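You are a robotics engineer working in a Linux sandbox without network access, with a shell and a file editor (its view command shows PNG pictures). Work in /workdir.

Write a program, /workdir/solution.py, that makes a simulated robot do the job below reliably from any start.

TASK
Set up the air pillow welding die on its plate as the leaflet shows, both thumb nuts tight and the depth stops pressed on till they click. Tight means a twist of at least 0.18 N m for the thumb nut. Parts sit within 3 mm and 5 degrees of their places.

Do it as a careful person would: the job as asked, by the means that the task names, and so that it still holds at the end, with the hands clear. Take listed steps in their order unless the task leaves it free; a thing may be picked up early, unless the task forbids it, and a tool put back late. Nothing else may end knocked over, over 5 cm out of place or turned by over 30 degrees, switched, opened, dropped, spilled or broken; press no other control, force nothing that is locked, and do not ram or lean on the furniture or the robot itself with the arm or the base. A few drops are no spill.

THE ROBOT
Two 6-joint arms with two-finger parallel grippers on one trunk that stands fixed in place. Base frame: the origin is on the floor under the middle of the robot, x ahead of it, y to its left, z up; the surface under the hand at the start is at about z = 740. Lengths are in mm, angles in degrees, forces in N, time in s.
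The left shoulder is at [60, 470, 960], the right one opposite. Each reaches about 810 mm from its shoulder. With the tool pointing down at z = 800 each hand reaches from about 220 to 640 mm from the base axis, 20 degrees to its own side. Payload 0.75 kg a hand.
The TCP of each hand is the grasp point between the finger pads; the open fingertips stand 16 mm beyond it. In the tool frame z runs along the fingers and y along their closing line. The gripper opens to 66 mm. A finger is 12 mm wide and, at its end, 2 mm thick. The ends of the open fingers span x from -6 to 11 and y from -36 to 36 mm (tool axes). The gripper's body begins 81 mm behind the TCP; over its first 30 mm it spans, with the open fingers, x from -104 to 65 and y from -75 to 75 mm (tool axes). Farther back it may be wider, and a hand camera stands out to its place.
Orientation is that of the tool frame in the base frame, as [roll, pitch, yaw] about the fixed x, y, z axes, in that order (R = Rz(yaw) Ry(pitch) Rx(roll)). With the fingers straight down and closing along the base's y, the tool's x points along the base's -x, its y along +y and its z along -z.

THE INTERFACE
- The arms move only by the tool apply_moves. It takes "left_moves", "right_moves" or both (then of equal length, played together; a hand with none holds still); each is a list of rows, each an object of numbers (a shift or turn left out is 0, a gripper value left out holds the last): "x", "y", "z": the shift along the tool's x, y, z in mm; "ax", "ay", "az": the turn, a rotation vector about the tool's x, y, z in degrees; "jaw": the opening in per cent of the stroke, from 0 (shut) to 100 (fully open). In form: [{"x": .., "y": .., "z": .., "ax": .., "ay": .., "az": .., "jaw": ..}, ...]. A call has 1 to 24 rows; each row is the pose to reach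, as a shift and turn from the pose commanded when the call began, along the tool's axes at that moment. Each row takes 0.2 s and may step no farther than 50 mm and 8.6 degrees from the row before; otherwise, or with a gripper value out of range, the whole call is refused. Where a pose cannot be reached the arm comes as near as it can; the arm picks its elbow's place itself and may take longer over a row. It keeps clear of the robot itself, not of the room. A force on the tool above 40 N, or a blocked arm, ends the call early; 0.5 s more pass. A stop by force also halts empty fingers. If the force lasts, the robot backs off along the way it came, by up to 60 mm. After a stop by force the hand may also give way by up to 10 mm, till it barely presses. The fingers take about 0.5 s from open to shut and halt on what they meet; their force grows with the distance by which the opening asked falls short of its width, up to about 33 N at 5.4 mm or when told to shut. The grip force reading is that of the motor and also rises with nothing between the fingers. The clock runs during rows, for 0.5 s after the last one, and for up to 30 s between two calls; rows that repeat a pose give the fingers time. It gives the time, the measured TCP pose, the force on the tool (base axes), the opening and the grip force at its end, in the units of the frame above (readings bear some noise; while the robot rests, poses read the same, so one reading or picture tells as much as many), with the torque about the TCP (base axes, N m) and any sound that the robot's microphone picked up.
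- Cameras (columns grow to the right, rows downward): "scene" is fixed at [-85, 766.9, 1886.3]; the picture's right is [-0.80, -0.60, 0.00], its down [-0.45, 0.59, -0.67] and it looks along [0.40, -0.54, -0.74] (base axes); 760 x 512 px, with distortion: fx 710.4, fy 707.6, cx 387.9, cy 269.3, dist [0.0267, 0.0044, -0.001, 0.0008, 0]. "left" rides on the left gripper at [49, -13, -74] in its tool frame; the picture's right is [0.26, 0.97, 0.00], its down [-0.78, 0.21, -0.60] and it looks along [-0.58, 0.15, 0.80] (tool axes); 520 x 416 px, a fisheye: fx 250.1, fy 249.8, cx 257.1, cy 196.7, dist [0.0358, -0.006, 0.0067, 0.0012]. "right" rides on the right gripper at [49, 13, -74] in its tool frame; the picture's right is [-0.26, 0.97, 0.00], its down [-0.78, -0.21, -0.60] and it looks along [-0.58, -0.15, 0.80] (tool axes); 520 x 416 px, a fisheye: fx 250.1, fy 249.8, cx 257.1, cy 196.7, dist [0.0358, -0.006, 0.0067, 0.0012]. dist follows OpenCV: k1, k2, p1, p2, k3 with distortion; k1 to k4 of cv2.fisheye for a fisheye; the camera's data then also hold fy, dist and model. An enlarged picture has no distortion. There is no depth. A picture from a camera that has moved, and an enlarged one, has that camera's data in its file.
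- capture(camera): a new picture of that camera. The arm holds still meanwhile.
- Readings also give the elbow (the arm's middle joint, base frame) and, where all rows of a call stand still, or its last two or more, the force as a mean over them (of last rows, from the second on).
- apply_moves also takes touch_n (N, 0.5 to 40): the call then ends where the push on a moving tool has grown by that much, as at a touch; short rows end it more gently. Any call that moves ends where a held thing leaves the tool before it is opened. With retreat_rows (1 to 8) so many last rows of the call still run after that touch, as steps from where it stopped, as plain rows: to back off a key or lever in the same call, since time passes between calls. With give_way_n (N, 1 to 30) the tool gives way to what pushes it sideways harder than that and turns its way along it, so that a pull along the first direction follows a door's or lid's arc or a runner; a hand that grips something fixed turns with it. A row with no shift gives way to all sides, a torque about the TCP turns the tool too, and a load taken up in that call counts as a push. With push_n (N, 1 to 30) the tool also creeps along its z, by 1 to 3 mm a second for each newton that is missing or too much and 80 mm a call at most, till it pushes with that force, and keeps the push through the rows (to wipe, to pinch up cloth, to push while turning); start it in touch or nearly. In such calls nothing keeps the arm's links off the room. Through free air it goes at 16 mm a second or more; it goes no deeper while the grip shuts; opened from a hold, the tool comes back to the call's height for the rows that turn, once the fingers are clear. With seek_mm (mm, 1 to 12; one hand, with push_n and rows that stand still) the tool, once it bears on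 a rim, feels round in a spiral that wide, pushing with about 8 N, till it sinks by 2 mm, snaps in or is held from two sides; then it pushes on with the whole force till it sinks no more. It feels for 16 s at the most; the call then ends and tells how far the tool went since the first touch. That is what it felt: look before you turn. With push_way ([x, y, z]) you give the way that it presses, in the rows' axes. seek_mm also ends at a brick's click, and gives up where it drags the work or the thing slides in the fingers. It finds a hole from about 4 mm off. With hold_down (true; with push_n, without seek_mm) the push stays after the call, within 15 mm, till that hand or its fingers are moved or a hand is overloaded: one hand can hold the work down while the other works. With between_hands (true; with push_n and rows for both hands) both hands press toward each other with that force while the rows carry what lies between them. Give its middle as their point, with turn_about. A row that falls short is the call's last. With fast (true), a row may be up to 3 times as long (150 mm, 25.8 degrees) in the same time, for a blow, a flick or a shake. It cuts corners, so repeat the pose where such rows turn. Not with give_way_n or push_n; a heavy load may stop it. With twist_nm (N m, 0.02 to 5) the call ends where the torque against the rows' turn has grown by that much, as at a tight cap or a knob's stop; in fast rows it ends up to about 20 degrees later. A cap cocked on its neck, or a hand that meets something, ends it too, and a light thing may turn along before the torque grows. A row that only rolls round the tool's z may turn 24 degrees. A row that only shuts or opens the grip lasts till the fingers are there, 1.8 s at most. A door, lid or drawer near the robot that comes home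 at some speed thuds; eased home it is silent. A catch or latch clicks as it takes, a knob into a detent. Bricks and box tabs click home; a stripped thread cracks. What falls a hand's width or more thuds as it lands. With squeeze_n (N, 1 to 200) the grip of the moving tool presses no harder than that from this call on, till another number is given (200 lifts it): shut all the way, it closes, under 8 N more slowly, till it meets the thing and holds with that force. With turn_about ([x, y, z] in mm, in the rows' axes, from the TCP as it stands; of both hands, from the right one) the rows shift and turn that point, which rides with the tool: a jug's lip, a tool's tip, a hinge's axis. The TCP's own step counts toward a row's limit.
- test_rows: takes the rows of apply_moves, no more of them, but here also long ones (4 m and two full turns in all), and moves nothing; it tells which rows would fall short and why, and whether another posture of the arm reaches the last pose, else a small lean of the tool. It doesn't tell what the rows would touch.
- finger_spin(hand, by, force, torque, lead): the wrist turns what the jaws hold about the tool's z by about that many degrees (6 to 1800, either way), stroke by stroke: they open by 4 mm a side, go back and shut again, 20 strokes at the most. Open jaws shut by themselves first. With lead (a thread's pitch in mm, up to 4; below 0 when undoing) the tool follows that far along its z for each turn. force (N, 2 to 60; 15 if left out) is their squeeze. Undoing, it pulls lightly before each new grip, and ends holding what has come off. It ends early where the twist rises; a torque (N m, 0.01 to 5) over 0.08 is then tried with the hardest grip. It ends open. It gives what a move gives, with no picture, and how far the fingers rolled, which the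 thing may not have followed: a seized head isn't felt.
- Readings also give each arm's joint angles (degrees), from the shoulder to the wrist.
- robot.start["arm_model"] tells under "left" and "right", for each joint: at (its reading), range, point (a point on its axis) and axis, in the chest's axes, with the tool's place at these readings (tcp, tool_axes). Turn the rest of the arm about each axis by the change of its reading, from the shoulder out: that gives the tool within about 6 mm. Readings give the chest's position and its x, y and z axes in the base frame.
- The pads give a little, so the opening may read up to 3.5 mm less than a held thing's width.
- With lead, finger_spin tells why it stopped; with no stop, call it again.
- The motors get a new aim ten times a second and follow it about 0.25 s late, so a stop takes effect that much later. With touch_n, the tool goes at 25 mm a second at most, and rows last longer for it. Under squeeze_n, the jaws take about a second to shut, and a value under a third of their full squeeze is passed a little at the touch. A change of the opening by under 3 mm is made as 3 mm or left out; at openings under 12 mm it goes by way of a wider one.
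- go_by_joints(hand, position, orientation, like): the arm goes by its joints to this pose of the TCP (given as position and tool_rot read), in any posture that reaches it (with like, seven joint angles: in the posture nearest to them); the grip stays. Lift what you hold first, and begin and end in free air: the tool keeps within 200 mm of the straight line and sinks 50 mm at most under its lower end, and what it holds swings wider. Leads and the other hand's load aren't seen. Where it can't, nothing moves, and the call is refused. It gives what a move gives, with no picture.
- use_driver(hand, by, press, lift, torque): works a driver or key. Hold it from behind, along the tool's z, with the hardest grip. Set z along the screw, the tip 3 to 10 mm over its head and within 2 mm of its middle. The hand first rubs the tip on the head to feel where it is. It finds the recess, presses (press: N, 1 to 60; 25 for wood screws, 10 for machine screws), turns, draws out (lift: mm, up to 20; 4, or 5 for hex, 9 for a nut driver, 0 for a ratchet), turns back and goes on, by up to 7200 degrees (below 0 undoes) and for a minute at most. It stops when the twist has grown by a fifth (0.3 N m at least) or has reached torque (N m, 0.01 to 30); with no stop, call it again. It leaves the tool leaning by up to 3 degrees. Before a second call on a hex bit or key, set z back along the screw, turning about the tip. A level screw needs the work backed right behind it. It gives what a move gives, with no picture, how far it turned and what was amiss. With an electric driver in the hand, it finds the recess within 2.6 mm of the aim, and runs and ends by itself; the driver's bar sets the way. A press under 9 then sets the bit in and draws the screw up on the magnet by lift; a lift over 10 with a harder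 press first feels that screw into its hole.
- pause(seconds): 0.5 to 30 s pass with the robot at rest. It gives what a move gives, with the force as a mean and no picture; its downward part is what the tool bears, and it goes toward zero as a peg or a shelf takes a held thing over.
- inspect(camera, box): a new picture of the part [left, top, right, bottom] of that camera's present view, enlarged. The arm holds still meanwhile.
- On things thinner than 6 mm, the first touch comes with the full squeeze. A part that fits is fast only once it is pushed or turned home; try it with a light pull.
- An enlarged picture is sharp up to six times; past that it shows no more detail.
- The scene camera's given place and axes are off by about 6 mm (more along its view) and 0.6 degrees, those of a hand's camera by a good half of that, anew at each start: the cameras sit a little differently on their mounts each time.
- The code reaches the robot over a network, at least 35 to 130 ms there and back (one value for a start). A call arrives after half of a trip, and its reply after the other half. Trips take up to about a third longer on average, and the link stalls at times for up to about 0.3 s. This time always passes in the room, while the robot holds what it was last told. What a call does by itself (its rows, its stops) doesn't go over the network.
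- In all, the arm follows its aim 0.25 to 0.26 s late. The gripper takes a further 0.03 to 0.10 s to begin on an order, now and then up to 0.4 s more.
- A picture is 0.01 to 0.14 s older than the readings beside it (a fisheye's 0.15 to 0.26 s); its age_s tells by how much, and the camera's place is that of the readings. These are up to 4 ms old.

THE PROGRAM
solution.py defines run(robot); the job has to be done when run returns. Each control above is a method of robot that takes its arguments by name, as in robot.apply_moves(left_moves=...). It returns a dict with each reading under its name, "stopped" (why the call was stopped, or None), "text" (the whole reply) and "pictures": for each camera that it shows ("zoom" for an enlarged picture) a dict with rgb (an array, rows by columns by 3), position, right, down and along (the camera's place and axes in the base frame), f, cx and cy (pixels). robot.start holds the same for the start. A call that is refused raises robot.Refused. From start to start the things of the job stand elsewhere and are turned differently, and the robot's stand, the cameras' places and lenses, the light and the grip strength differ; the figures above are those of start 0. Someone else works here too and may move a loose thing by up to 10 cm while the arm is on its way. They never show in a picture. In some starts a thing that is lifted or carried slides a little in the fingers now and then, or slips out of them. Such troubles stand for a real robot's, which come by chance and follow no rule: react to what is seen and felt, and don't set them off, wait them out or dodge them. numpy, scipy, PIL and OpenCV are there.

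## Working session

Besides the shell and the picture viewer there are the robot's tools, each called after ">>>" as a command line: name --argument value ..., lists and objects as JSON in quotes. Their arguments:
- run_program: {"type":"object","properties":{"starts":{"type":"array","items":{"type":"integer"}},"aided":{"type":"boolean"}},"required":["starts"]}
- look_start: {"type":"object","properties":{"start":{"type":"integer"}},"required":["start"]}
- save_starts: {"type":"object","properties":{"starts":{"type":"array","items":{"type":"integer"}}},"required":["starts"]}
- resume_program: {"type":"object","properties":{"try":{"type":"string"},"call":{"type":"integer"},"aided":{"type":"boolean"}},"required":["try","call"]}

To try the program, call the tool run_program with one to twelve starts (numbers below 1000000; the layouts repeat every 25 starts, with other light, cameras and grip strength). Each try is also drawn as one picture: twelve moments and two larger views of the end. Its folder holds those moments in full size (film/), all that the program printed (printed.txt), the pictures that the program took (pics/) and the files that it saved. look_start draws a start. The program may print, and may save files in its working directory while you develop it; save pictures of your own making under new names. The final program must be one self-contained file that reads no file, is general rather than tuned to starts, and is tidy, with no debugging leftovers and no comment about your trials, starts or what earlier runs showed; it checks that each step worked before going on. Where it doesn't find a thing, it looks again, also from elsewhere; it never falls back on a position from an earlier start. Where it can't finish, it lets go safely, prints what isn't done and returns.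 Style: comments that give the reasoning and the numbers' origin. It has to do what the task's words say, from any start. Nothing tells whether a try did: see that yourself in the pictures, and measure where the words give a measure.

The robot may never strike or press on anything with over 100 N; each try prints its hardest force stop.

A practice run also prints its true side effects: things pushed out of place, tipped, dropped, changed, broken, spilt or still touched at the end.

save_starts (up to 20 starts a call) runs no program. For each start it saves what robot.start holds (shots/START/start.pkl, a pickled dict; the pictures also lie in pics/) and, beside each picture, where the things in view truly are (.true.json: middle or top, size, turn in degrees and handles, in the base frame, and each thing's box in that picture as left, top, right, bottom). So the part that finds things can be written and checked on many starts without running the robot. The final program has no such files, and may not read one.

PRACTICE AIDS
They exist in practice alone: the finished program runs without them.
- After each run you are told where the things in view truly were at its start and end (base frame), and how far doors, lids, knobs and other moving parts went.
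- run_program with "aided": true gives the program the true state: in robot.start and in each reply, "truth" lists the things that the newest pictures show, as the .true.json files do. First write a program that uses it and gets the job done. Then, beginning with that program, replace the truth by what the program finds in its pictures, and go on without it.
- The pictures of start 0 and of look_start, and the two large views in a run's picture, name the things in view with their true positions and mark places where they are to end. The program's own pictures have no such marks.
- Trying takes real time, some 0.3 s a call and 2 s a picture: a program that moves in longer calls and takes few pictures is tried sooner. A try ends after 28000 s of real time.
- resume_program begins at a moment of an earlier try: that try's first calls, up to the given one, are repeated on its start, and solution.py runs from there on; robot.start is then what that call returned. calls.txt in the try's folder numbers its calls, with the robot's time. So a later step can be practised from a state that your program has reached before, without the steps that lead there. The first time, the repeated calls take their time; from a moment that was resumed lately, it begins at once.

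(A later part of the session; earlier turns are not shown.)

```bash
cd /workdir && cat src/job4.py
```

```text
# ---------------------------------------------------------------- handling
WORK = pose(p=(360, 0, TABLE))  # the plate's place while it is built on: both hands can stand upright over it here
TUNE = [4, 1.7, 1.0]  # dev
NUT_START, PITCH = 7, 1.25  # a nut drops 4 mm onto its M8 stud and has the other 7 mm to be screwed
# How far a part may be from where it is expected in the fingers (mm, degrees): when they have just shut on it,
# and after a carry, in which it may have slid down.
TAKEN, CARRIED = [1.5, 0.6, 0.6, 0.8, 0.8, 3.0], [0.5, 0.4, 3.0, 1.2, 2.0, 1.5]


class Load:
    """A part in the fingers, with its pose in the tip frame."""
    def __init__(self, arm, kind, hold, T):
        self.arm, self.kind, self.hold, self.mass = arm, kind, hold, MASS[kind]
        self.T = self.taken = T
        corners = np.array([CLOUDS[kind].min(0), CLOUDS[kind].max(0)]) * [0.65, 0, 0]
        self.ends = corners if kind in ('long', 'short', 'bar') else np.zeros((1, 3))

    def shape(self):
        return [(SHAPES[self.kind], self.arm.tip @ self.T)]

    def tip_for(self, T):
        return T @ inv(self.T)

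    def points(self):
        return move(self.T, CLOUDS[self.kind][::8])

    def look(self):
        return [self.arm.look(), self.arm.look(move(self.arm.tip @ self.T, np.array([0, 0, 8])), 60)]


class Handler(Bench):
    """Takes parts, sets them down and puts them on the plate."""
    def take(self, part, carry):
        arm, hold, skew = self.arms[carry.hand], carry.hold, carry.take.skew
        part.T = spun(part.kind, carry.take.T, -skew)
        self.travel(arm, lifted(carry.take.T @ hold.T, HOVER))
        arm.jaws(max(opening(hold, skew), 40))
        planned, there = carry.take.T @ hold.T, self.measure(part, [arm.look()])
        self.loose.remove(part)
        if not there and not hold.rough:
            raise Trouble(f'a {part.kind} is not where it was')
        part.T = spun(part.kind, part.T, skew)
        tip = part.T @ hold.T
        if hold.rough:  # one picture tells little about how a part leans
            tip[:3, :3] = planned[:3, :3]
        arm.jaws(opening(hold, skew))
        arm.go(lifted(tip, 24))
        arm.step(lifted(tip, 18))
        arm.settle(lifted(tip, 18), 2.0, 3.0)
        arm.step(tip)
        arm.settle(tip, 1.2, 1.2, tries=4)
        note('grasp', miss=arm.miss(tip), T=part.T, tip=arm.tip)  # dev
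        held = inv(arm.tip) @ part.T
        held[1, 3] -= (inv(arm.tip) @ tip)[1, 3]  # the jaws centre the part between them
        arm.jaws(0)
        note('shut', width=arm.width, held=held, tip=arm.tip)  # dev
        if arm.width < 2.5 or abs(arm.width - hold.width + 0.8) > 3 and not hold.rough:
            hold.extra += 0.5
            raise Trouble(f'the fingers have missed a {part.kind}')
        load = Load(arm, part.kind, hold, held)
        if not hold.rough:
            self.see_load(load, load.look(), TAKEN)
        arm.load, load.taken = load, load.T
        arm.glide([(lifted(tip, HOVER), NO_FORCE)], 15)
        return load

    def see_load(self, load, views, sigma=CARRIED):
        """Measures how the part lies in the fingers."""
        tip = views[0].tip
        if load.kind in ('long', 'short'):  # seen end on, a rule shows neither its height nor its lean
            sigma = np.minimum(sigma, [9, 9, 0.3, 0.3, 9, 9])
        fit_from = lambda T, start=None: fit_pose(views, alone(load.kind), T, sigma, self.shapes(tip[:3, 3]), (10, 5, 3, 2), start)
        fit = fit_from(tip @ load.taken, tip @ load.T)
        if fit.share < 0.6:  # it may have slid farther than one fit can follow
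            slid = [fit_from(tip @ load.taken @ pose(p=(0, 0, -slide))) for slide in (3, 6, 9)]
            fit = max([fit] + [other for other in slid if other.share > fit.share + 0.1], key=lambda f: f.share)
        note('load', kind=load.kind, d=twist(inv(tip @ load.taken) @ fit.T), share=fit.share, count=fit.count, cov=fit.cov, width=load.arm.width)  # dev
        if fit.share < 0.25 or fit.count < 15:
            raise Trouble(f'a {load.kind} lies askew in the fingers')
        load.T = inv(tip) @ fit.T

    def release(self, arm):
        arm.load = None
        arm.go(arm.tip)  # takes the strain off the joints, or the hand would spring aside as it opens
        arm.jaws(max(arm.width + 7, 13))
        tip = arm.tip
        arm.step(raised(arm.hand, tip, 14))
        arm.go(raised(arm.hand, tip, HOVER))

    def set_down(self, load, T):
        arm, tip = load.arm, load.tip_for(T)
        self.travel(arm, lifted(tip, HOVER))
        arm.glide([(lifted(tip, 12), NO_FORCE)], 15)
        arm.glide([(tip, np.array([0, 0, -2]))])
        part = Part(load.kind, pose(p=np.r_[(arm.tip - tip)[:2, 3], 0]) @ T)
        self.release(arm)
        if load.hold.rough:
            self.look_for(part)
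        else:
            self.loose.append(part)

    def look_for(self, part):
        """Finds a part again close to where it was."""
        self.find_missing([arm.look() for arm in self.hover_over(move(part.T, CLOUDS[part.kind].mean(0)), 3, 110)])

    def tip_up(self, part, tipping):
        """Tips a toppled part back onto its base. Pressing keeps it from sliding, so that drawing on its ridge turns it."""
        arm = self.arms[tipping.hand]
        self.travel(arm, lifted(tipping.take.T @ tipping.hold.T, HOVER))
        arm.jaws(50)
        before, there = part.T, self.measure(part, [arm.look()])
        self.loose.remove(part)
        if not there:
            raise Trouble(f'a {part.kind} is not where it was')
        correction = part.T @ inv(before)
        tip, side, height = correction @ tipping.take.T @ tipping.hold.T, correction[:3, :3] @ tipping.side, tipping.height
        arm.jaws(0)
        arm.go(lifted(tip, 14))
        arm.settle(lifted(tip, 5), 0.7, 1.5)
        # The draw has to outweigh the part's weight, 13 mm behind the edge that it turns on, and the press, 4 mm behind.
        weight = 9.81 * MASS[part.kind]
        press = TUNE[0] + TUNE[1] * weight
        draw = TUNE[2] * (13 * weight + 4 * press) / height
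        arc = lambda angle: pose(p=height * (np.sin(np.radians(angle)) * side - [0, 0, 1 - np.cos(np.radians(angle))])) @ tip
        arm.glide([(tip, np.array([0, 0, -press]))], 3)
        note('ridge', d=(arm.tip - tip)[:3, 3] @ side, z=(arm.tip - tip)[2, 3], press=press, draw=draw, tilt=tipping.hold.tilt)  # dev
        arm.glide([(arc(angle), drawn * draw * side - [0, 0, pressed * press])
                   for angle, drawn, pressed in ((15, 1, 1), (40, 0.6, 0.7), (65, 0.2, 0.3))], 3)
        note('ridge', d=(arm.tip - tip)[:3, 3] @ side, z=(arm.tip - tip)[2, 3])  # dev
        clear = pose(p=0.6 * height * side) @ arc(65)
        arm.glide([(clear, NO_FORCE), (raised(arm.hand, pose(p=8 * side) @ clear, 60), NO_FORCE)], 8)

    def lower(self, load, seat, stages, turn):
        """Takes a part through the stages; returns how far it stays above the end of the last one that it came to."""
        arm, ends = load.arm, move(load.T, load.ends)
        for first, *steps in stages:
            tip = load.tip_for(seat @ first.T @ turn)
            if arm.miss(tip)[1] > 5:
                arm.glide([(tip, NO_FORCE)])
            arm.settle(tip, 1.2, 2, ends, tries=8)
            note('lined', d=twist(inv(tip @ load.T) @ arm.tip @ load.T))  # dev
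            stops = [(load.tip_for(seat @ step.T @ turn), seat[:3, :3] @ step.force) for step in steps]
            arm.glide(stops)
            high = arm.miss(stops[-1][0], ends)[1]
            note('lower', kind=load.kind, p=twist(inv(seat) @ arm.tip @ load.T @ inv(turn)), high=high, force=self.rig.reading[arm.hand + '_wrist_force'])  # dev
            if high > 5:
                break
        return high

    def put_on(self, load, place, end):
        """Puts a part on its place, in the one of its like turns that the pose `end` has, and lets go of it."""
        arm, seat = load.arm, lambda: self.cal.plate() @ place.T
        turn, stages = inv(seat()) @ end, way_in(place.kind, arm.hand, seat())
        start = lambda: lifted(load.tip_for(seat() @ stages[0][0].T @ turn), 2)
        self.travel(arm, lifted(load.tip_for(end), HOVER))
        arm.rest()
        if not self.see_plate([arm.look()], load.shape()):
            raise Trouble('the plate is not where it was')
        for aside in (0, 0, 1.5, -1.5):  # along the tool's x, where the camera tells least about the part in the fingers
            arm.go(start())
            arm.rest()
            views = load.look()
            self.see_plate(views, load.shape())
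            self.see_load(load, views)
            # A part that has missed stands 8 mm too high or more; a nut or a stop, which is not pushed home yet, 4 mm.
            aim = pose(p=aside * unit(np.r_[arm.tip[:2, 0], 0])) @ seat()
            if self.lower(load, aim, stages, turn) < (2.5 if place.kind in ('nut', 'stop') else 5):
                place.seat = lifted(place.T, NUT_START * (place.kind == 'nut')) @ turn
                return self.release(arm)
            self.cal.loosen_plate(1, 0.3)
            rise = (start() @ load.T - arm.tip @ load.T)[2, 3]
            arm.glide([(arm.tip, NO_FORCE), (lifted(arm.tip, rise), NO_FORCE)], 8)
        load.hold.extra += 0.5
        raise Trouble(f'a {place.kind} does not go in')

    def misfit(self, arm, place):
        """How far the part on a place is from its seat, as the hand over it sees it; None if it is not there."""
        seat = lambda: self.cal.plate() @ place.seat
        views = [arm.look(), arm.look(move(seat(), np.array([0, 0, 12])), 70)]
        self.see_plate(views)
        fit = fit_pose(views, alone(place.kind), seat(), [2, 2, 2, 2, 2, 3], self.shapes(seat()[:3, 3], place), (8, 4, 2, 2))
        note('seat', kind=place.kind, error=twist(inv(seat()) @ fit.T), share=fit.share, count=fit.count)  # dev
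        return twist(inv(seat()) @ fit.T) if fit.share > 0.35 and fit.count > 20 else None

    def is_seated(self, arm, place):
        """Looks at a place from where the hand is and, if that leaves a doubt, from two more sides."""
        # The channel's walls mirror a rule, which then seems up to 4.5 mm too high; one that has missed is 8 mm too high.
        limits = [2.5, 2.5, 6, 7, 7, 5] if place.kind in ('corner', 'long', 'short') else [2.5, 2.5, 2.5, 4.5, 4.5, 180]
        arm.jaws(50)
        for arm in chain([arm], self.hover_over((self.cal.plate() @ place.seat)[:3, 3], 2, 70)):
            error = self.misfit(arm, place)
            if error is not None and (np.abs(error) < limits).all():
                return True
        return False

    def hand_for(self, place):
        return self.arms['left' if (self.cal.plate() @ place.T)[1, 3] > 0 else 'right']

    def over_nut(self, arm, place, height, spin, aside=0.0):
        """The tip's pose round a nut at that height, with the wrist turned to `spin` and its axis `aside` mm off the stud."""
        q = arm.joints_for(lifted(self.cal.plate() @ place.T, height + 4.5) @ pose(tool(0, 0), (-TIP[0, 3], 0, 0)))
        return self.cal.tip(arm.hand, np.r_[q[:5], spin]) @ pose(p=(-aside, 0, 0))

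    def grip_nut(self, arm, place, height, aside):
        arm.settle(self.over_nut(arm, place, height, arm.q[5], aside), 1.8, 2, tries=5)
        arm.jaws(0)
        if abs(arm.width - 24.5) > 3:
            if arm.width < 12:  # the bare stud is 8 mm thick
                place.seat = None
            raise Trouble('the fingers have missed a nut')

    def screw_down(self, place):
        """Runs a nut down its stud, stroke by stroke of the wrist, until it resists, and then tries how tight it is."""
        arm = self.hand_for(place)
        back = 160 * SIDE[arm.hand]
        self.travel(arm, self.over_nut(arm, place, HOVER, back))
        arm.jaws(38)
        error = self.misfit(arm, place)
        height = np.clip(place.seat[2, 3] - place.T[2, 3] + (0 if error is None else error[2]), 0, NUT_START)
        arm.go(self.over_nut(arm, place, height + 18, back))
        arm.settle(self.over_nut(arm, place, height + 14, back), 2, 3)
        for _ in range(12):
            self.grip_nut(arm, place, height, 1)
            aim, before = arm.aim, arm.q[5]
            stopped = arm.roll(-back, twist_nm=0.15)['stopped']
            height = max(height - PITCH * abs(arm.q[5] - before) / 360, 0)
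            place.seat = lifted(place.T, height)
            note('stroke', stopped=stopped, q=arm.q[5], height=height, m=self.rig.reading[arm.hand + '_moment'][2], w=arm.width)  # dev
            if stopped:
                arm.send(np.r_[aim[:5], arm.q[5]])  # a stop drops the aim that bears the arm's weight
            arm.jaws(38)
            if stopped and self.twist_taken(arm, place, height) > 0.24:  # a third more than asked, for the reading's noise
                arm.go(lifted(arm.tip, HOVER))
                seat, place.seat = place.seat, place.T
                if self.is_seated(arm, place):
                    return
                place.seat = seat
                raise Trouble('a nut is stuck above its bar')
            arm.roll(back)
        raise Trouble('a nut does not get tight')

    def twist_taken(self, arm, place, height):
        """The twist that a nut stands, less the wrist's own friction; it is tried with up to 0.3 N m."""
        turn_on = lambda: arm.roll(arm.aim[5] - 4 * SIDE[arm.hand])[arm.hand + '_moment'][2]
        arm.roll(60 * SIDE[arm.hand])
        friction = np.mean([turn_on() for _ in range(4)][1:])
        self.grip_nut(arm, place, height, TIP[0, 3])
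        felt = [turn_on() - friction]
        while len(felt) < 9 and (len(felt) < 2 or min(felt[-2:]) < 0.3):
            felt.append(turn_on() - friction)
        note('tighten', friction=friction, felt=felt, w=arm.width)  # dev
        arm.roll(arm.q[5])
        arm.jaws(38)
        return sorted(felt)[-2]

    def press_home(self, place):
        """Presses on a stop with the shut fingertips, harder and harder, until it is heard to snap in."""
        arm = self.hand_for(place)
        top = lambda azimuth: pose(tool(azimuth, 0), move(self.cal.plate() @ place.T, np.array([0, 0, 25])))
        azimuth = min(range(0, 360, 15), key=lambda a: strain(self.cal.joints(arm.hand, top(a))) + abs(wrap(a - self.bearing(arm, place))) / 90)
        self.travel(arm, lifted(top(azimuth), 30))
        arm.jaws(50)
        self.see_plate([arm.look()])
        tip = top(azimuth)
        arm.jaws(0)
        arm.go(lifted(tip, 8))
        arm.settle(lifted(tip, 5), 1.2, 2)
        stopped = arm.glide([(tip, np.array([0, 0, -8]))])['stopped']
        there = abs(arm.miss(tip)[1]) < 5  # a pale stop hardly shows on the pale plate, but the fingertips feel it
        for force in range(12, 49 * there, 4):
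            if stopped or self.rig.clicked or arm.miss(tip)[1] < -8:  # lower than that, the tips have slid off
                break
            stopped = arm.glide([(arm.tip, np.array([0, 0, -force]))], 8)['stopped']
            note('press', force=force, d=(arm.tip - tip)[:3, 3], f=self.rig.reading[arm.hand + '_wrist_force'], heard=self.rig.clicked)  # dev
        arm.glide([(arm.tip, NO_FORCE), (lifted(tip, 30), NO_FORCE)], 8)
        if not there:
            place.seat = None
            raise Trouble('a stop is not on its pin')
        if not self.rig.clicked:
            raise Trouble('a stop has not clicked')

    def bearing(self, arm, place):
        x, y, _ = (self.cal.plate() @ place.T)[:3, 3] - SHOULDER[arm.hand]
        return np.degrees(np.arctan2(y, x))
```

```bash
cd /workdir && cat src/job5.py src/dev.py
```

```text
# ---------------------------------------------------------------- the job
class Job(Handler):
    def squared(self):
        """The plate's pose, turned so that its x points away from the robot."""
        return self.cal.plate() @ pose(rz(180 * (abs(wrap(self.cal.x[32])) > 90)))

    def lane(self, margin):
        """The cells that the plate slides over between its own place and the place to work at."""
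        mask = np.zeros(Relief.SIZE, np.uint8)
        corners = np.array([[i * (100 + margin), j * (172 + margin), 0] for i in (-1, 1) for j in (-1, 1)])
        cells = np.array(Relief.cells(np.vstack([move(T, corners) for T in (self.cal.plate(), self.home, WORK)])))
        cv2.fillConvexPoly(mask, cv2.convexHull(cells[::-1].T.astype(np.int32)), 1)
        return mask > 0

    def at_work(self):
        return np.linalg.norm(self.cal.plate()[:3, 3] - WORK[:3, 3]) < 25

    def spots(self, kind, relief, rest, margin=20):
        """Poses on the bare mat with room for a part and the fingers, off the way that the plate has to come."""
        taken = (relief.top[24] > TABLE + 1) | ~self.free | self.lane(20) & (not self.at_work())
        room = cv2.distanceTransform((~taken).astype(np.uint8), cv2.DIST_L2, 3) * CELL
        half = move(rest, CLOUDS[kind])[:, 0].max()
        spine = np.linspace([-half, 0, 0], [half, 0, 0], 9)
        grid = [pose(rz(yaw), (x, y, TABLE)) for x in range(280, 680, 20) for y in range(-480, 481, 20)
                for yaw in range(0, LIKE_AFTER.get(kind, 1) if abs(rest[2, 2]) > 0.8 else 360, 45)]
        room = np.array([room[Relief.cells(move(T, spine))].min() for T in grid])
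        return (np.array(grid) @ rest)[room > max(min(margin, room.max() - 10), 20)]

    def rest_of(self, kind, T, hold=None):
        """How to put down a part that is at T: the nearest way in which it can lie, or from a rough hold just as it is."""
        if hold and hold.rough:
            return resting(kind, -T[2, :3])
        return min([np.eye(4)] + TOPPLED[kind] * (kind not in LIKE_AFTER), key=lambda rest: abs(rest[2, 2] - T[2, 2]))

    def plan(self, part, place):
        """The next thing to do with a part that is to go to a place or, with no place, aside."""
        kind, best = part.kind, Way()
        planner = Planner(self.cal, self.relief(part), kind)
        if at_rest(kind, part.T) and (upright(part.T) or kind not in LIKE_AFTER):
            best = self.plan_carries(planner, part, place)
        elif at_rest(kind, part.T):
            ways, side, height = planner.tippings(part.T)
            best = best_carry(ways, dict.fromkeys(ways, Way(30)))
            best.side, best.height = side, height
        if best.cost == np.inf:  # it leans on something, is hemmed in or lies very far out
            takes = planner.rough_takes(part.T)
            spots = self.spots(kind, planner.relief, resting(kind, -part.T[2, :3]), 45)
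            best = best_carry(takes, planner.anywhere(takes, spots, part.T[:3, 3]))
            best.cost, best.seats = best.cost + 60, False
        return best

    def plan_carries(self, planner, part, place):
        """The first carry on the cheapest way, rated by the cost of all the way.

        A round part that has toppled is turned up by a quarter turn in each carry.
        """
        kind, relief, standing = part.kind, planner.relief, upright(part.T)
        grips = [(hand, hold) for hand in SIDE for hold in (HOLDS if standing else LYING_HOLDS)[kind]]
        takes = planner.takes(grips, part.T)
        if standing and place:
            puts = planner.seats(grips, self.cal.plate() @ place.T)
        else:
            rest = TOPPLED[kind][0] if part.T[2, 2] < -0.8 else np.eye(4)
            puts = planner.anywhere(grips, self.spots(kind, relief, rest), part.T[:3, 3])
        best = best_carry(takes, puts)
        best.seats = bool(standing and place)
        spots = self.spots(kind, relief, self.rest_of(kind, part.T)) if best.cost > 3.5 and takes and puts else []
        if len(spots):
            detour = 2 + np.linalg.norm(spots[:, :3, 3] - part.T[:3, 3], axis=1) / 1000
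            bounds = detour + planner.least(takes, spots) + planner.least(puts, spots)
            for i in np.argsort(bounds)[:40]:
                if bounds[i] >= best.cost:
                    break
                first = best_carry(takes, planner.at(takes, spots[i]))
                first.cost += detour[i] + best_carry(planner.at(puts, spots[i]), puts).cost
                first.seats = False
                best = cheapest([best, first])
        best.cost += 30 * (not standing)
        return best

    def advance(self, parts, place=None):
        """Does the cheapest thing that brings one of the parts nearer to a place, or aside."""
        carry, part = min(((self.plan(part, place), part) for part in parts), key=lambda pair: pair[0].cost)
        if carry.cost == np.inf:
            raise Trouble(f'no {part.kind} can be got at')
        note('plan', kind=part.kind, cost=carry.cost, hand=carry.hand, tilt=carry.hold.tilt, skew=carry.take.skew, T=part.T, end=carry.end)  # dev
        if carry.end is None:
            self.tip_up(part, carry)
            self.look_for(part)
        elif carry.seats:
            self.rig.clicked = False
            self.put_on(self.take(part, carry), place, carry.end)
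            if place.kind != 'stop' and not self.is_seated(self.arms[carry.hand], place):
                place.seat = None
                raise Trouble(f'a {place.kind} does not sit in its place')
        else:
            self.set_down(self.take(part, carry), carry.end)

    def let_go(self):
        """Sets down what a hand holds, on a free spot of the mat, and lifts the hands clear."""
        for arm in self.arms.values():
            if arm.load:
                kind, grip, relief = arm.load.kind, (arm.hand, arm.load.hold), self.relief()
                spots = self.spots(kind, relief, self.rest_of(kind, arm.tip @ arm.load.T, arm.load.hold))
                for way in Planner(self.cal, relief, kind).anywhere([grip], spots, arm.tip[:3, 3]).values():
                    arm.glide([(arm.tip, NO_FORCE), (raised(arm.hand, arm.tip, 35), NO_FORCE)], 8)
                    self.set_down(arm.load, way.T)
            if arm.load or arm.tip[2, 3] < TABLE + HOVER:
                self.release(arm)

    def clear_lane(self):
        lane = self.lane(10)
        for _ in range(8):
            parts = [p for p in self.loose if lane[Relief.cells(move(p.T, CLOUDS[p.kind]))].any()]
            if not parts:
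                return
            self.advance(parts)
        raise Trouble('the way of the plate does not get clear')

    def reach_plate(self, contacts, opening):
        self.park()
        for hand, arm in self.arms.items():
            self.follow(arm, lifted(self.squared() @ contacts[hand], HOVER))
            arm.jaws(50)
            if not self.see_plate([arm.look()]):
                raise Trouble('the plate is not where it was')
            arm.jaws(opening)
            tip = self.squared() @ contacts[hand]
            arm.go(lifted(tip, 14))
            arm.settle(lifted(tip, 10), 1.2, 2)
            arm.step(tip)
            arm.settle(tip, 2, 1, tries=3)

    def slide_plate(self, contacts, target):
        """Slides the plate with both hands, whose goals run 9 mm ahead of the one that lags.

        The arms give way by some 30 mm before the plate moves; small steps keep their height meanwhile.
        """
        start = self.squared()
        way = twist(inv(start) @ target)
        length, done = np.linalg.norm(way[:3]), 0.0
        for _ in range(int(length / 4) + 15):
            for hand, arm in self.arms.items():
                arm.step(start @ untwist(way * min(done + 9, length + 4) / length) @ contacts[hand])
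            done = min((inv(start) @ arm.tip - contacts[hand])[:3, 3] @ way[:3] for hand, arm in self.arms.items()) / length
            note('drag', done=done, l=(inv(start) @ self.arms['left'].tip)[:3, 3], r=(inv(start) @ self.arms['right'].tip)[:3, 3], w=[a.width for a in self.arms.values()], f=[self.rig.reading[h + '_wrist_force'][0] for h in SIDE])  # dev
            if done > length - 3:
                break
        for arm in self.arms.values():
            arm.go(arm.tip)
        self.cal.x[30:] += (twist(start @ untwist(way * done / length)) - twist(start))[[0, 1, 5]]
        self.cal.loosen_plate(10, 4)

    def leave_plate(self):
        for arm in self.arms.values():
            arm.go(lifted(arm.tip, HOVER))
            arm.jaws(66)
        if not all([self.see_plate([arm.look()]) for arm in self.arms.values()]):
            raise Trouble('the plate has not followed the hands')

    def fetch_plate(self):
        """Pinches the plate's near rim and draws the plate to where the hands can work on it."""
        if self.at_work():
            return
        self.clear_lane()
        contacts = {hand: stand(hand, -92, 115, 12, 90) for hand in SIDE}
        self.reach_plate(contacts, 28)
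        for arm in self.arms.values():
            arm.jaws(0)
            if abs(arm.width - 16.5) > 3:
                raise Trouble("the fingers have missed the plate's rim")
        self.slide_plate(contacts, WORK)
        for arm in self.arms.values():
            arm.jaws(28)
        self.leave_plate()
        for hand, arm in self.arms.items():
            for look in NEAR_LOOKS:
                self.travel(arm, stand(hand, *look))
                self.see_plate([arm.look()])
        if not self.at_work():
            raise Trouble('the plate is not within reach yet')

    def fill(self, place):
        """Brings a part to a place, over stops on the mat if no one hold serves all the way, and makes it fast."""
        self.fetch_plate()
        for carries in count():
            # What has fallen onto the plate or onto other parts is in the way, and is cleared first.
            parts = [p for p in self.loose if not at_rest(p.kind, p.T)] or [p for p in self.loose if p.kind == place.kind]
            if place.seat is not None:
                break
            if not parts or carries > 8:
                raise Trouble(f'a {place.kind} ' + ('gets no nearer to its place' if parts else 'is not to be found'))
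            self.advance(parts, place)
        if place.kind == 'nut':
            self.screw_down(place)
        if place.kind == 'stop':
            self.press_home(place)
        place.done = True

    def insist(self, step, *arguments, tries=10):
        """Does a step; after any trouble it lets go, looks over the whole table again and starts the step anew."""
        for attempt in range(tries):
            try:
                if attempt:
                    self.let_go()
                    checkpoint(self, f'r{SPY[0].n}')  # dev
                    self.survey()
                return step(*arguments)
            except Trouble as trouble:
                note('trouble', text=str(trouble))  # dev
                print(f'Trouble: {trouble}.')
        raise Trouble(f'{tries} tries have failed')

    def work(self):
        self.calibrate_cameras()
        self.insist(self.survey)
        checkpoint(self, 'survey')  # dev
        for place in self.places:
            self.insist(self.fill, place)
            checkpoint(self, f'p{self.places.index(place)}')  # dev


def run(robot):
    job = Job(robot)
    try:
        job.work()
    except Trouble as trouble:
        print(f'Giving up: {trouble}.')
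    with suppress(Trouble):
        job.let_go()
        job.park()
    undone = [place.kind for place in job.places if not place.done]
    print('Not done: ' + ', '.join(undone) if undone else 'The die is set up.')

LOG=[]; SPY=[]
class Spy:
    def __init__(s,robot,n=0): s.robot=robot; s.start=robot.start; s.Refused=robot.Refused; s.n=n; LOG.append(('start',{},robot.start)); SPY.append(s)
    def __getattr__(s,n):
        def f(**k):
            try: r=getattr(s.robot,n)(**k)
            except s.Refused as e: LOG.append(('refused',k,str(e))); raise
            s.n+=1; q=dict(r); q['n']=s.n
            if 'pictures' in q: q['pictures']={c:{a:(cv2.imencode('.png',b)[1] if a=='rgb' else b) for a,b in p.items()} for c,p in q['pictures'].items()}
            LOG.append((n,k,q)); return r
        return f
def note(tag,**k): k['call']=SPY[0].n if SPY else 0; LOG.append(('note',tag,k))
def freeze(job):
    import zlib
    rig=job.rig; keep=rig.robot,rig.reading,[a.lens for a in rig.arms.values()]
    rig.robot=None; rig.reading={k:v for k,v in rig.reading.items() if k not in('pictures','truth')}
    for a in rig.arms.values():
        if a.lens is not None: a.lens=dict(a.lens,rgb=np.zeros_like(a.lens['rgb']))
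    import io
    class Pk(pickle.Pickler):
        def persistent_id(s,o): return o.__name__ if isinstance(o,type) and o.__module__==Spy.__module__ and globals().get(o.__name__) is o else None
    f=io.BytesIO(); Pk(f).dump(job)
    b=zlib.compress(f.getvalue()); rig.robot,rig.reading=keep[:2]
    for a,l in zip(rig.arms.values(),keep[2]): a.lens=l
    return b
def thaw(b,robot=None):
    import zlib,io
    class U(pickle.Unpickler):
        def persistent_load(s,n): return globals()[n]
    job=U(io.BytesIO(zlib.decompress(b))).load(); job.rig.robot=robot
    return job
def checkpoint(job,name): note('ck',name=name,state=freeze(job))
whole_job=run
def run(robot):
    import traceback
    try: exp(Spy(robot,RESUME_CALL))
    except Exception: print(traceback.format_exc()[-900:])
    finally: pickle.dump(LOG,open('log.pkl','wb'))
RESUME_CALL=0; STATE=None
```

```bash
cd /workdir && cat src/kin.py src/vis.py
```

```text
import pickle  # dev
import time
from contextlib import suppress
from itertools import chain, count, product

import cv2
import numpy as np
from scipy.linalg import block_diag
from scipy.spatial import ConvexHull
from scipy.spatial.transform import Rotation as Rot
from scipy.special import expit

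# ---------------------------------------------------------------- poses and the arms' geometry
# Lengths are in mm and angles in degrees; a pose is a 4 x 4 matrix. The links are those of the robot's arm model.
TABLE = 740.0
CHANCE = np.random.default_rng(0)
SIDE = {'left': 1, 'right': -1}
SHOULDER = {hand: np.array([60.0, 470 * side, 960]) for hand, side in SIDE.items()}
UPPER, FORE, HAND = np.array([59.55, 300.0]), 300.0, 199.7


def rotm(v):
    return cv2.Rodrigues(np.radians(np.asarray(v, float)))[0]


def rotvec(R):
    return np.degrees(Rot.from_matrix(R).as_rotvec())


def rx(a):
    return rotm([a, 0, 0])


def ry(a):
    return rotm([0, a, 0])


def rz(a):
    return rotm([0, 0, a])


def pose(R=np.eye(3), p=(0, 0, 0)):
    T = np.eye(4)
    T[:3, :3], T[:3, 3] = R, p
    return T


def inv(T):
    return pose(T[:3, :3].T, -T[:3, :3].T @ T[:3, 3])


def move(T, P):
    return P @ T[:3, :3].T + T[:3, 3]


def lifted(T, height):
    return pose(p=(0, 0, height)) @ T


def twist(T):
    return np.r_[T[:3, 3], rotvec(T[:3, :3])]


def untwist(x):
    return pose(rotm(x[3:]), x[:3])


def unit(v):
    return v / np.linalg.norm(v, axis=-1, keepdims=True)


def wrap(a):
    return (a + 180) % 360 - 180


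def tool(azimuth, tilt):
    """Fingers down, with their tips leaning by `tilt` towards `azimuth`; they close across that direction."""
    return rz(azimuth) @ ry(180 - tilt)


TIP = pose(p=(3.6, 0, 16))  # the middle of the fingertips in the tool frame


def fk(hand, q):
    """The tool's pose at the joint angles q: waist, shoulder, elbow, forearm roll, wrist pitch, wrist roll."""
    s = SIDE[hand]
    R = rz(-s * q[0]) @ ry(q[1])
    p = SHOULDER[hand] + R @ [UPPER[0], 0, UPPER[1]]
    R = R @ ry(q[2] - 90)
    p = p + R[:, 0] * FORE
    R = R @ rx(-s * q[3]) @ ry(q[4]) @ rx(-s * q[5]) @ ry(90)
    return pose(R, p + R[:, 2] * HAND)


def ik(hand, T):
    """The joint angles, elbow up, for one tool pose or a stack of them; NaN where out of reach."""
    s, upper, kink = SIDE[hand], np.hypot(*UPPER), np.arctan2(*UPPER)
    w = T[..., :3, 3] - T[..., :3, 2] * HAND - SHOULDER[hand]
    far = np.linalg.norm(w, axis=-1)
    d = np.where(far < upper + FORE, far, np.nan)
    waist, rise = np.arctan2(w[..., 1], w[..., 0]), np.arcsin(w[..., 2] / far)
    shoulder = np.pi / 2 - kink - rise - np.arccos((d * d + upper ** 2 - FORE ** 2) / (2 * upper * d))
    elbow = kink + np.arccos((d * d - upper ** 2 - FORE ** 2) / (2 * upper * FORE))
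    # The forearm's axes, and the tool's axes in them, give the wrist's three angles.
    dip = shoulder + elbow - np.pi / 2
    along = np.stack([np.cos(waist) * np.cos(dip), np.sin(waist) * np.cos(dip), -np.sin(dip)], -1)
    across = np.stack([-np.sin(waist), np.cos(waist), 0 * waist], -1)
    M = np.stack([along, across, np.cross(along, across)], -2) @ T[..., :3, :3]
    wrist = (-s * np.arctan2(M[..., 1, 2], -M[..., 2, 2]), np.arccos(np.clip(M[..., 0, 2], -1, 1)),
             -s * np.arctan2(M[..., 0, 1], -M[..., 0, 0]))
    return np.degrees(np.stack([-s * waist, shoulder, elbow, *wrist], -1))


def read_pose(reading, hand):
    turn = Rot.from_euler('xyz', reading[hand + '_tool_rot'], degrees=True)
    return pose(turn.as_matrix(), reading[hand + '_position'])


def read_q(reading, hand):
    """The third of the seven angles in a reading belongs to a joint that these arms don't have."""
    return np.delete(reading[hand + '_joint angles'], 2)


def reach(hand, T):
    return np.linalg.norm(T[:3, 3] - T[:3, 2] * HAND - SHOULDER[hand])


# ---------------------------------------------------------------- shapes
class Piece:
    """A convex lump of one colour: its planes (for rays) and edges (for outlines)."""
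    def __init__(self, points, colour):
        self.points, self.colour = np.array(points, float), colour
        hull = ConvexHull(self.points)
        self.planes, face = np.unique(np.round(hull.equations, 4) + 0.0, axis=0, return_inverse=True)
        face = face.ravel()
        edges = [(s[k - 1], s[k - 2], face[i], face[j])
                 for i, s in enumerate(hull.simplices) for k, j in enumerate(hull.neighbors[i])
                 if j > i and face[i] != face[j]]
        self.edges = np.array(edges)
        self.middle = (self.points.min(0) + self.points.max(0)) / 2
        self.radius = np.linalg.norm(self.points - self.middle, axis=1).max()


def box(x0, x1, y0, y1, z0, z1, colour, bevel=0.0):
    lo, hi = np.minimum([x0, y0, z0], [x1, y1, z1]), np.maximum([x0, y0, z0], [x1, y1, z1])
    signs = np.array([[i, j, k] for i in (-1, 1) for j in (-1, 1) for k in (-1, 1)])
    return Piece([(lo + hi) / 2 + s * ((hi - lo) / 2 - bevel * (1 - e)) for s in signs for e in np.eye(3)], colour)


def peg(x, y, r, z0, z1, colour, top=0.0, foot=0.0):
    a = np.radians(np.arange(0, 360, 10))
    rings = [(r - foot, z0), (r, z0 + foot), (r, z1 - top), (r - top, z1)]
    return Piece([(x + q * np.cos(t), y + q * np.sin(t), z) for q, z in rings for t in a], colour)


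def hole(x, r, z):
    """The mouth of a hole, as a thin disc that is darker than the face around it."""
    return peg(x, 0, r, z - 0.1, z + 0.02, 'hole')


def arc_wall(x, y, r0, r1, z0, z1, n=9):
    a = np.radians(np.linspace(0, 90, n + 1))
    return [Piece([(x + r * np.cos(t), y + r * np.sin(t), z) for r in (r0, r1) for t in a[i:i + 2] for z in (z0, z1)],
                  'brass') for i in range(n)]


def rule(half):
    return [box(-half, half, -7.85, 7.85, 0, 8, 'brass', 1.1), box(-half, half, -2.85, 2.85, 6, 34, 'brass', 0.7)]


def finger(side):
    """One finger in the tip frame at zero opening: a wedge whose face toes in by 6 degrees, and its round root."""
    wedge = [(5, 0, 0), (-5, 0, 0), (5, 1.5, 0), (-5, 1.5, 0),
             (19.9, 5, -50), (-23, 5, -50), (14.6, 24.3, -50), (-23, 24.3, -50)]
    root = [(x, y, z) for x in (-23, 14) for y, z in ((5, -50), (24, -50), (31, -56), (34, -66), (30, -88), (9, -88))]
    return [Piece([(x, side * y, z) for x, y, z in part], 'dark') for part in (wedge, root)]


FINGERS = {side: finger(side) for side in (-1, 1)}
# The rest of the hand in the tip frame: the fingers' rail, the camera in use, and the block opposite to it.
HAND_BODY = [box(-24, 18, -75, 75, -118, -90, 'dark'), box(32, 60, -26, 26, -110, -86, 'dark'),
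             box(-124, -20, -27, 27, -152, -106, 'dark'), box(-30, 30, -40, 40, -230, -116, 'dark')]
SHAPES = {
    'corner': [box(-17, 17, -17, 17, 0, 8, 'brass', 1.1)] + arc_wall(-17, -17, 23, 29, 6, 34),
    'long': rule(102.8),
    'short': rule(47.8),
    'ring': [peg(0, 0, 15, 0, 26, 'brass', 0.7, 1.2), hole(0, 11, 26), hole(0, 11, 0.08)],
    'button': [peg(0, 0, 9, 0, 26, 'brass', 0.7, 1.2), hole(0, 4.3, 26), hole(0, 4.3, 0.08)],
    'bar': [box(-71, 71, -10, 10, 0, 10, 'blue', 0.3), hole(0, 4.9, 10), hole(45, 3.7, 10), hole(-45, 3.7, 10)],
    'nut': [peg(0, 0, 12.5, 2.8, 14, 'red', 0.1, 0.1), peg(0, 0, 9.3, 0, 4, 'red', 0.1, 0.1), hole(0, 4.35, 14), hole(0, 4.35, 0.08)],
    'stop': [peg(0, 0, 9, 0, 24, 'pale', 0.8, 0.8), hole(0, 4.3, 0.08)],
    # The plate's outer sides mirror the mat, so they count as green.
    'plate': [box(-99, 99, -171, 171, 0, 10, 'pale')]
             + [box(83.5 * s, 99.8 * s, -171.8, 171.8, 9, 18, 'pale') for s in (-1, 1)]
             + [box(-90, 90, 138.5 * s, 171.8 * s, 9, 18, 'pale') for s in (-1, 1)]
             + [box(99.8 * s, 100 * s, -172, 172, 0, 17.8, 'green') for s in (-1, 1)]
             + [box(-100, 100, 171.8 * s, 172 * s, 0, 17.8, 'green') for s in (-1, 1)]
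             + [box(-66.5, 66.5, -103.5, 103.5, 9, 18, 'pale'), box(-48.5, 48.5, -121.5, 121.5, 9, 18, 'pale')]
             + [peg(x, y, 3, 17, 26, 'dark', 1.4) for x in (-45, 45) for y in (-55, 55)]
             + [peg(x, 0, 4, 17, 30, 'dark', 1.3) for x in (-42, 0, 42)]
             + [peg(50 * s, 156 * s, 4, 17, 30, 'dark', 1.3) for s in (-1, 1)]
             + [peg(-26, 99, 10.6, 17, 28, 'dark', 1.3)]
             + [peg(0, y, 4, 17, 39, 'pale', 1.2) for y in (-55, 55)],
}
COLOUR = {kind: pieces[0].colour for kind, pieces in SHAPES.items()}
LIKE_AFTER = {'corner': 360, 'long': 180, 'short': 180, 'bar': 180}  # a turn by so much; the other parts are round


def cloud(pieces, step):
    """Points all over the pieces' surface."""
    points = []
    for p in pieces:
        axes = [np.linspace(a, b, int((b - a) / step) + 2) for a, b in zip(p.points.min(0), p.points.max(0))]
        grid = np.stack(np.meshgrid(*axes), -1).reshape(-1, 3)
        depth = (grid @ p.planes[:, :3].T + p.planes[:, 3]).max(1)
        points += [grid[(depth < 0.01) & (depth > -step)], p.points]
        if len(p.edges) < 40:
            points += [np.linspace(a, b, int(np.linalg.norm(b - a) / step) + 2) for a, b in p.points[p.edges[:, :2]]]
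    return np.vstack(points)


CLOUDS = {kind: cloud(pieces, 1.7) for kind, pieces in SHAPES.items()}
FINGER_CLOUD = {s: cloud(FINGERS[s][:1], 3.5) for s in (-1, 1)}
ROOT_CLOUD = {s: cloud(FINGERS[s][1:], 10) for s in (-1, 1)}
BODY_CLOUD = cloud(HAND_BODY, 14)


# ---------------------------------------------------------------- pictures
class View:
    """A picture with its lens; `pose` is where the camera is believed to be."""
    def __init__(self, picture, camera_pose=None, mat=None):
        self.rgb = picture['rgb'].astype(np.float32)
        self.f = np.array([picture['f'], picture.get('fy', picture['f'])])
        self.c = np.array([picture['cx'], picture['cy']])
        self.model, self.dist = picture.get('model'), picture.get('dist')
        axes = np.stack([picture[k] for k in ('right', 'down', 'along')], 1)
        self.given = pose(Rot.from_matrix(axes).as_matrix(), picture['position'])
        self.pose = self.given if camera_pose is None else camera_pose
        self.zoom, self.fingers = self.f[0] / 250, []
        self.gain = np.float32([0.6, 1, 0.85] / (table_colour(self.rgb) if mat is None else mat))

    def project(self, P):
        P = (P - self.pose[:3, 3]) @ self.pose[:3, :3]
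        r = np.maximum(np.hypot(P[..., 0], P[..., 1]), 1e-9)
        t = np.minimum(np.arctan2(r, P[..., 2]), 1.4)
        if self.model == 'fisheye':
            t = t * np.polyval([*self.dist[::-1], 1], t * t)
        else:
            t = np.tan(t)
        return self.c + self.f * P[..., :2] * (t / r)[..., None]

    def at(self, uv):
        uv = uv.astype(np.float32)
        return cv2.remap(self.rgb, uv[..., 0], uv[..., 1], cv2.INTER_LINEAR)

    def inside(self, uv, margin=3):
        h, w = self.rgb.shape[:2]
        ok = (uv > margin).all(-1) & (uv[..., 0] < w - 1 - margin) & (uv[..., 1] < h - 1 - margin)
        if self.model == 'fisheye':
            ok &= np.linalg.norm(uv - self.c, axis=-1) < 258
        return ok


def first_hits(eye, rays, bodies):
    """Distance and colour of what each ray from `eye` meets first among bodies (pieces, pose)."""
    depth, colour = np.full(len(rays), np.inf), np.full(len(rays), 'green', dtype=object)
    for pieces, T in bodies:
        o, d = move(inv(T), eye), rays @ T[:3, :3]
        for p in pieces:
            to = p.middle - o
            near = np.flatnonzero(to @ to - np.maximum(d @ to, 0) ** 2 < p.radius ** 2 + 1)
            if not len(near):
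                continue
            slope = d[near] @ p.planes[:, :3].T
            slope[slope == 0] = 1e-12
            t = -(p.planes[:, :3] @ o + p.planes[:, 3]) / slope
            enter, leave = np.where(slope < 0, t, -np.inf).max(1), np.where(slope > 0, t, np.inf).min(1)
            hit = (enter < leave) & (enter > 0) & (enter < depth[near])
            depth[near[hit]], colour[near[hit]] = enter[hit], p.colour
    return depth, colour


def outline(view, bodies, others=(), spacing=4.0):
    """Visible points where the bodies' colour should end: places, outward normals, colours in and out."""
    eye = view.pose[:3, 3]
    P, N, inner = [], [], []
    for pieces, T in bodies:
        o = move(inv(T), eye)
        for p in pieces:
            front = p.planes[:, :3] @ o + p.planes[:, 3] > 0
            e = p.edges[front[p.edges[:, 2]] != front[p.edges[:, 3]]]
            if not len(e):
                continue
            a, along = p.points[e[:, 0]], p.points[e[:, 1]] - p.points[e[:, 0]]
            angle = np.linalg.norm(unit(a + along - o) - unit(a - o), axis=1)
            ends = np.r_[0, np.cumsum(angle)]
            at = np.arange(0.5, ends[-1] * view.f[0] / spacing) * spacing / view.f[0]
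            i = np.minimum(np.searchsorted(ends, at) - 1, len(e) - 1)
            q = a[i] + along[i] * ((at - ends[i]) / angle[i])[:, None]
            n = unit(np.cross(along[i], q - o))
            n *= np.sign(((q - p.points.mean(0)) * n).sum(1))[:, None]
            P.append(move(T, q)), N.append(n @ T[:3, :3].T)
            inner += [p.colour] * len(q)
    if not P:
        return [np.zeros(0)] * 4
    P, N, inner = np.vstack(P), np.vstack(N), np.array(inner, dtype=object)
    keep = view.inside(view.project(P))
    P, N, inner = P[keep], N[keep], inner[keep]
    far = np.linalg.norm(P - eye, axis=1)
    px = (far / view.f[0])[:, None]
    everything = list(bodies) + list(others)
    d_out, outer = first_hits(eye, unit(P + 1.5 * px * N - eye), everything)
    d_in, seen = first_hits(eye, unit(P - 0.7 * px * N - eye), everything)
    keep = (seen == inner) & (outer != inner) & (d_out > far - 1.5) & (np.isfinite(d_in))
    return P[keep], N[keep], inner[keep], outer[keep]


def table_colour(rgb):
    """Mean colour of the green mat, which serves as the reference for white balance and brightness."""
    c = rgb[::4, ::4].reshape(-1, 3).astype(float)
    mat = c[(c[:, 0] < 0.78 * c[:, 1]) & (c[:, 2] < 1.02 * c[:, 1]) & (c[:, 2] > 0.65 * c[:, 1]) & (c[:, 1] > 50)]
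    return np.median(mat, axis=0) if len(mat) > 50 else None


def likeness(c):
    """How much each white-balanced colour (the mat reads 0.6, 1, 0.85) looks like each material, 0 to 1."""
    r, g, b = c[..., 0] + 0.02, c[..., 1] + 0.02, c[..., 2] + 0.02
    v, rg, bg = np.maximum(np.maximum(r, g), b), np.log(r / g), np.log(b / g)
    step = lambda x, at, width: expit((x - at) / width)
    lit = step(v, 0.3, 0.05)
    red = step(rg, 0.6, 0.08) * step(bg, -0.6, 0.1)
    blue = step(bg, 0.26, 0.04) * step(-rg, 0.16, 0.04)
    brass = step(-bg, 0.4, 0.06) * step(rg, -0.4, 0.06) * (1 - red) * step(v, 0.12, 0.02)
    rest = (1 - red) * (1 - blue) * (1 - brass)
    green = rest * step(-rg, 0.27, 0.05)
    return {'red': red, 'blue': blue, 'brass': brass, 'green': green * step(v, 0.2, 0.04),
            'pale': (rest - green) * step(v, 0.45, 0.08), 'dark': (rest - green * lit) * step(-v, -0.55, 0.08)}


def find_edges(view, P, N, inner, outer, span):
    """Searches `span` px along each outline normal for the step from the inner to the outer colour."""
    uv = view.project(P)
    t = unit(view.project(P + 0.1 * np.cross(N, unit(P - view.pose[:3, 3]))) - uv)
    n = np.stack([t[:, 1], -t[:, 0]], 1)
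    n *= np.sign((n * (view.project(P + 0.1 * N) - uv)).sum(1))[:, None]
    s = np.arange(-span - 3, span + 3.1, 0.5)
    line = uv[:, None] + n[:, None] * s[:, None]
    c = sum(view.at(line + k * t[:, None]) for k in (-1, 0, 1)) / 3 * view.gain
    like = likeness(c)
    like['hole'] = np.clip(1.6 - 2 * c.sum(2) / (c.sum(2).max(1, keepdims=True) + 0.01), 0, 1)
    # Seen at a grazing angle over the plate, brass mirrors it and is only a little yellower than the plate is.
    blueness = np.log((c[..., 2] + 0.05) / (c[..., 0] + 0.05))
    tinted = expit((blueness.max(1, keepdims=True) - blueness - 0.13) / 0.025) * (outer == 'pale')[:, None]
    like['brass'] = np.maximum(like['brass'], tinted)
    is_in, is_out = np.zeros(c.shape[:2]), np.zeros(c.shape[:2])
    for name, m in like.items():
        is_in[inner == name], is_out[outer == name] = m[inner == name], m[outer == name]
    slope = np.linalg.norm(c[:, 2:] - c[:, :-2], axis=2)[:, 4:-4]
    fits = np.clip(is_in[:, 1:-9] - is_in[:, 9:-1], 0, 1) * (0.3 + 0.7 * is_out[:, 9:-1]) * view.inside(line[:, 5:-5])
    s = s[5:-5]
    score = fits * np.sqrt(slope) * np.exp(-0.5 * (s / span) ** 2)
    i = 1 + np.argmax(score[:, 1:-1], axis=1)
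    k = np.arange(len(P))
    # The centre of the colour slope around the best step gives the edge to a fraction of a pixel.
    j = np.clip(i[:, None] + np.arange(-3, 4), 0, len(s) - 1)
    w = slope[k[:, None], j] ** 3 + 1e-12
    at = (w * s[j]).sum(1) / w.sum(1)
    # Light spills over into the darker side, by about 0.3 px at a black and white edge.
    inside, outside = c[k, i].sum(1), c[k, i + 10].sum(1)
    at -= 0.4 * (inside - outside) / (inside + outside + 0.1)
    return uv + n * at[:, None], n, fits[k, i] > 0.2


class Fit:
    """Pose of a rigid thing, with its covariance (own axes; mm, degrees) and the share of its outline found."""
    def __init__(self, T, cov, share, count):
        self.T, self.cov, self.share, self.count = T, cov, share, count


def fit_pose(views, group, T0, sigma, others=(), spans=(12, 6, 3, 2), start=None):
    """Fits a group of (pieces, offset) to the pictures, beginning at T0, which is trusted to `sigma`."""
    T, swell = T0 if start is None else start, 0.0
    # A seventh unknown lets all edges lie a little wide or narrow, as gloss makes them: 0.2 mm is likely.
    prior = block_diag(np.diag(1 / np.square(sigma)) if np.ndim(sigma) == 1 else np.linalg.inv(sigma), 1 / 0.2 ** 2)
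    for span in spans:
        seen, total = [], 0
        for view in views:
            P, N, inner, outer = outline(view, [(p, T @ o) for p, o in group], view.fingers + list(others))
            total += len(P)
            if len(P):
                uv, n, ok = find_edges(view, P, N, inner, outer, span * view.zoom ** 0.7)
                seen.append((view, move(inv(T), P[ok]), uv[ok], n[ok]))
        if sum(len(s[1]) for s in seen) < 6:
            return Fit(T, np.linalg.inv(prior)[:6, :6], 0.0, 0)
        for scale in (span / 2, span / 3, span / 4, span / 5):
            J, res, w = [], [], []
            for view, Q, uv, n in seen:
                at = view.project(move(T, Q))
                g = np.stack([((view.project(move(T, Q + 0.05 * e)) - at) * n).sum(1) / 0.05 for e in np.eye(3)], 1)
                J.append(np.c_[g, np.radians(np.cross(Q, g)), np.linalg.norm(g, axis=1)])
                res.append(((at - uv) * n).sum(1) + swell * J[-1][:, 6])
                w.append(1 / (view.zoom * (1 + (res[-1] / (scale * view.zoom ** 0.7)) ** 2)) ** 2)
            J, res, w = np.vstack(J), np.concatenate(res), np.concatenate(w)
            # Neighbouring points share their errors, so each counts as good to 1 px of the whole picture only.
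            H = J.T @ (w[:, None] * J) + prior
            change = -np.linalg.solve(H, J.T @ (w * res) + prior @ np.r_[twist(inv(T0) @ T), swell])
            T, swell = T @ untwist(change[:6]), swell + change[6]
    good = sum(int((np.abs(r) < 1.2 * view.zoom ** 0.4).sum())
               for (view, *_), r in zip(seen, np.split(res, np.cumsum([len(s[1]) for s in seen]))))
    fit = Fit(T, np.linalg.inv(H)[:6, :6], good / total, good)
    fit.seen, fit.res, fit.w, fit.swell = seen, res, w, swell  # dev
    return fit
```

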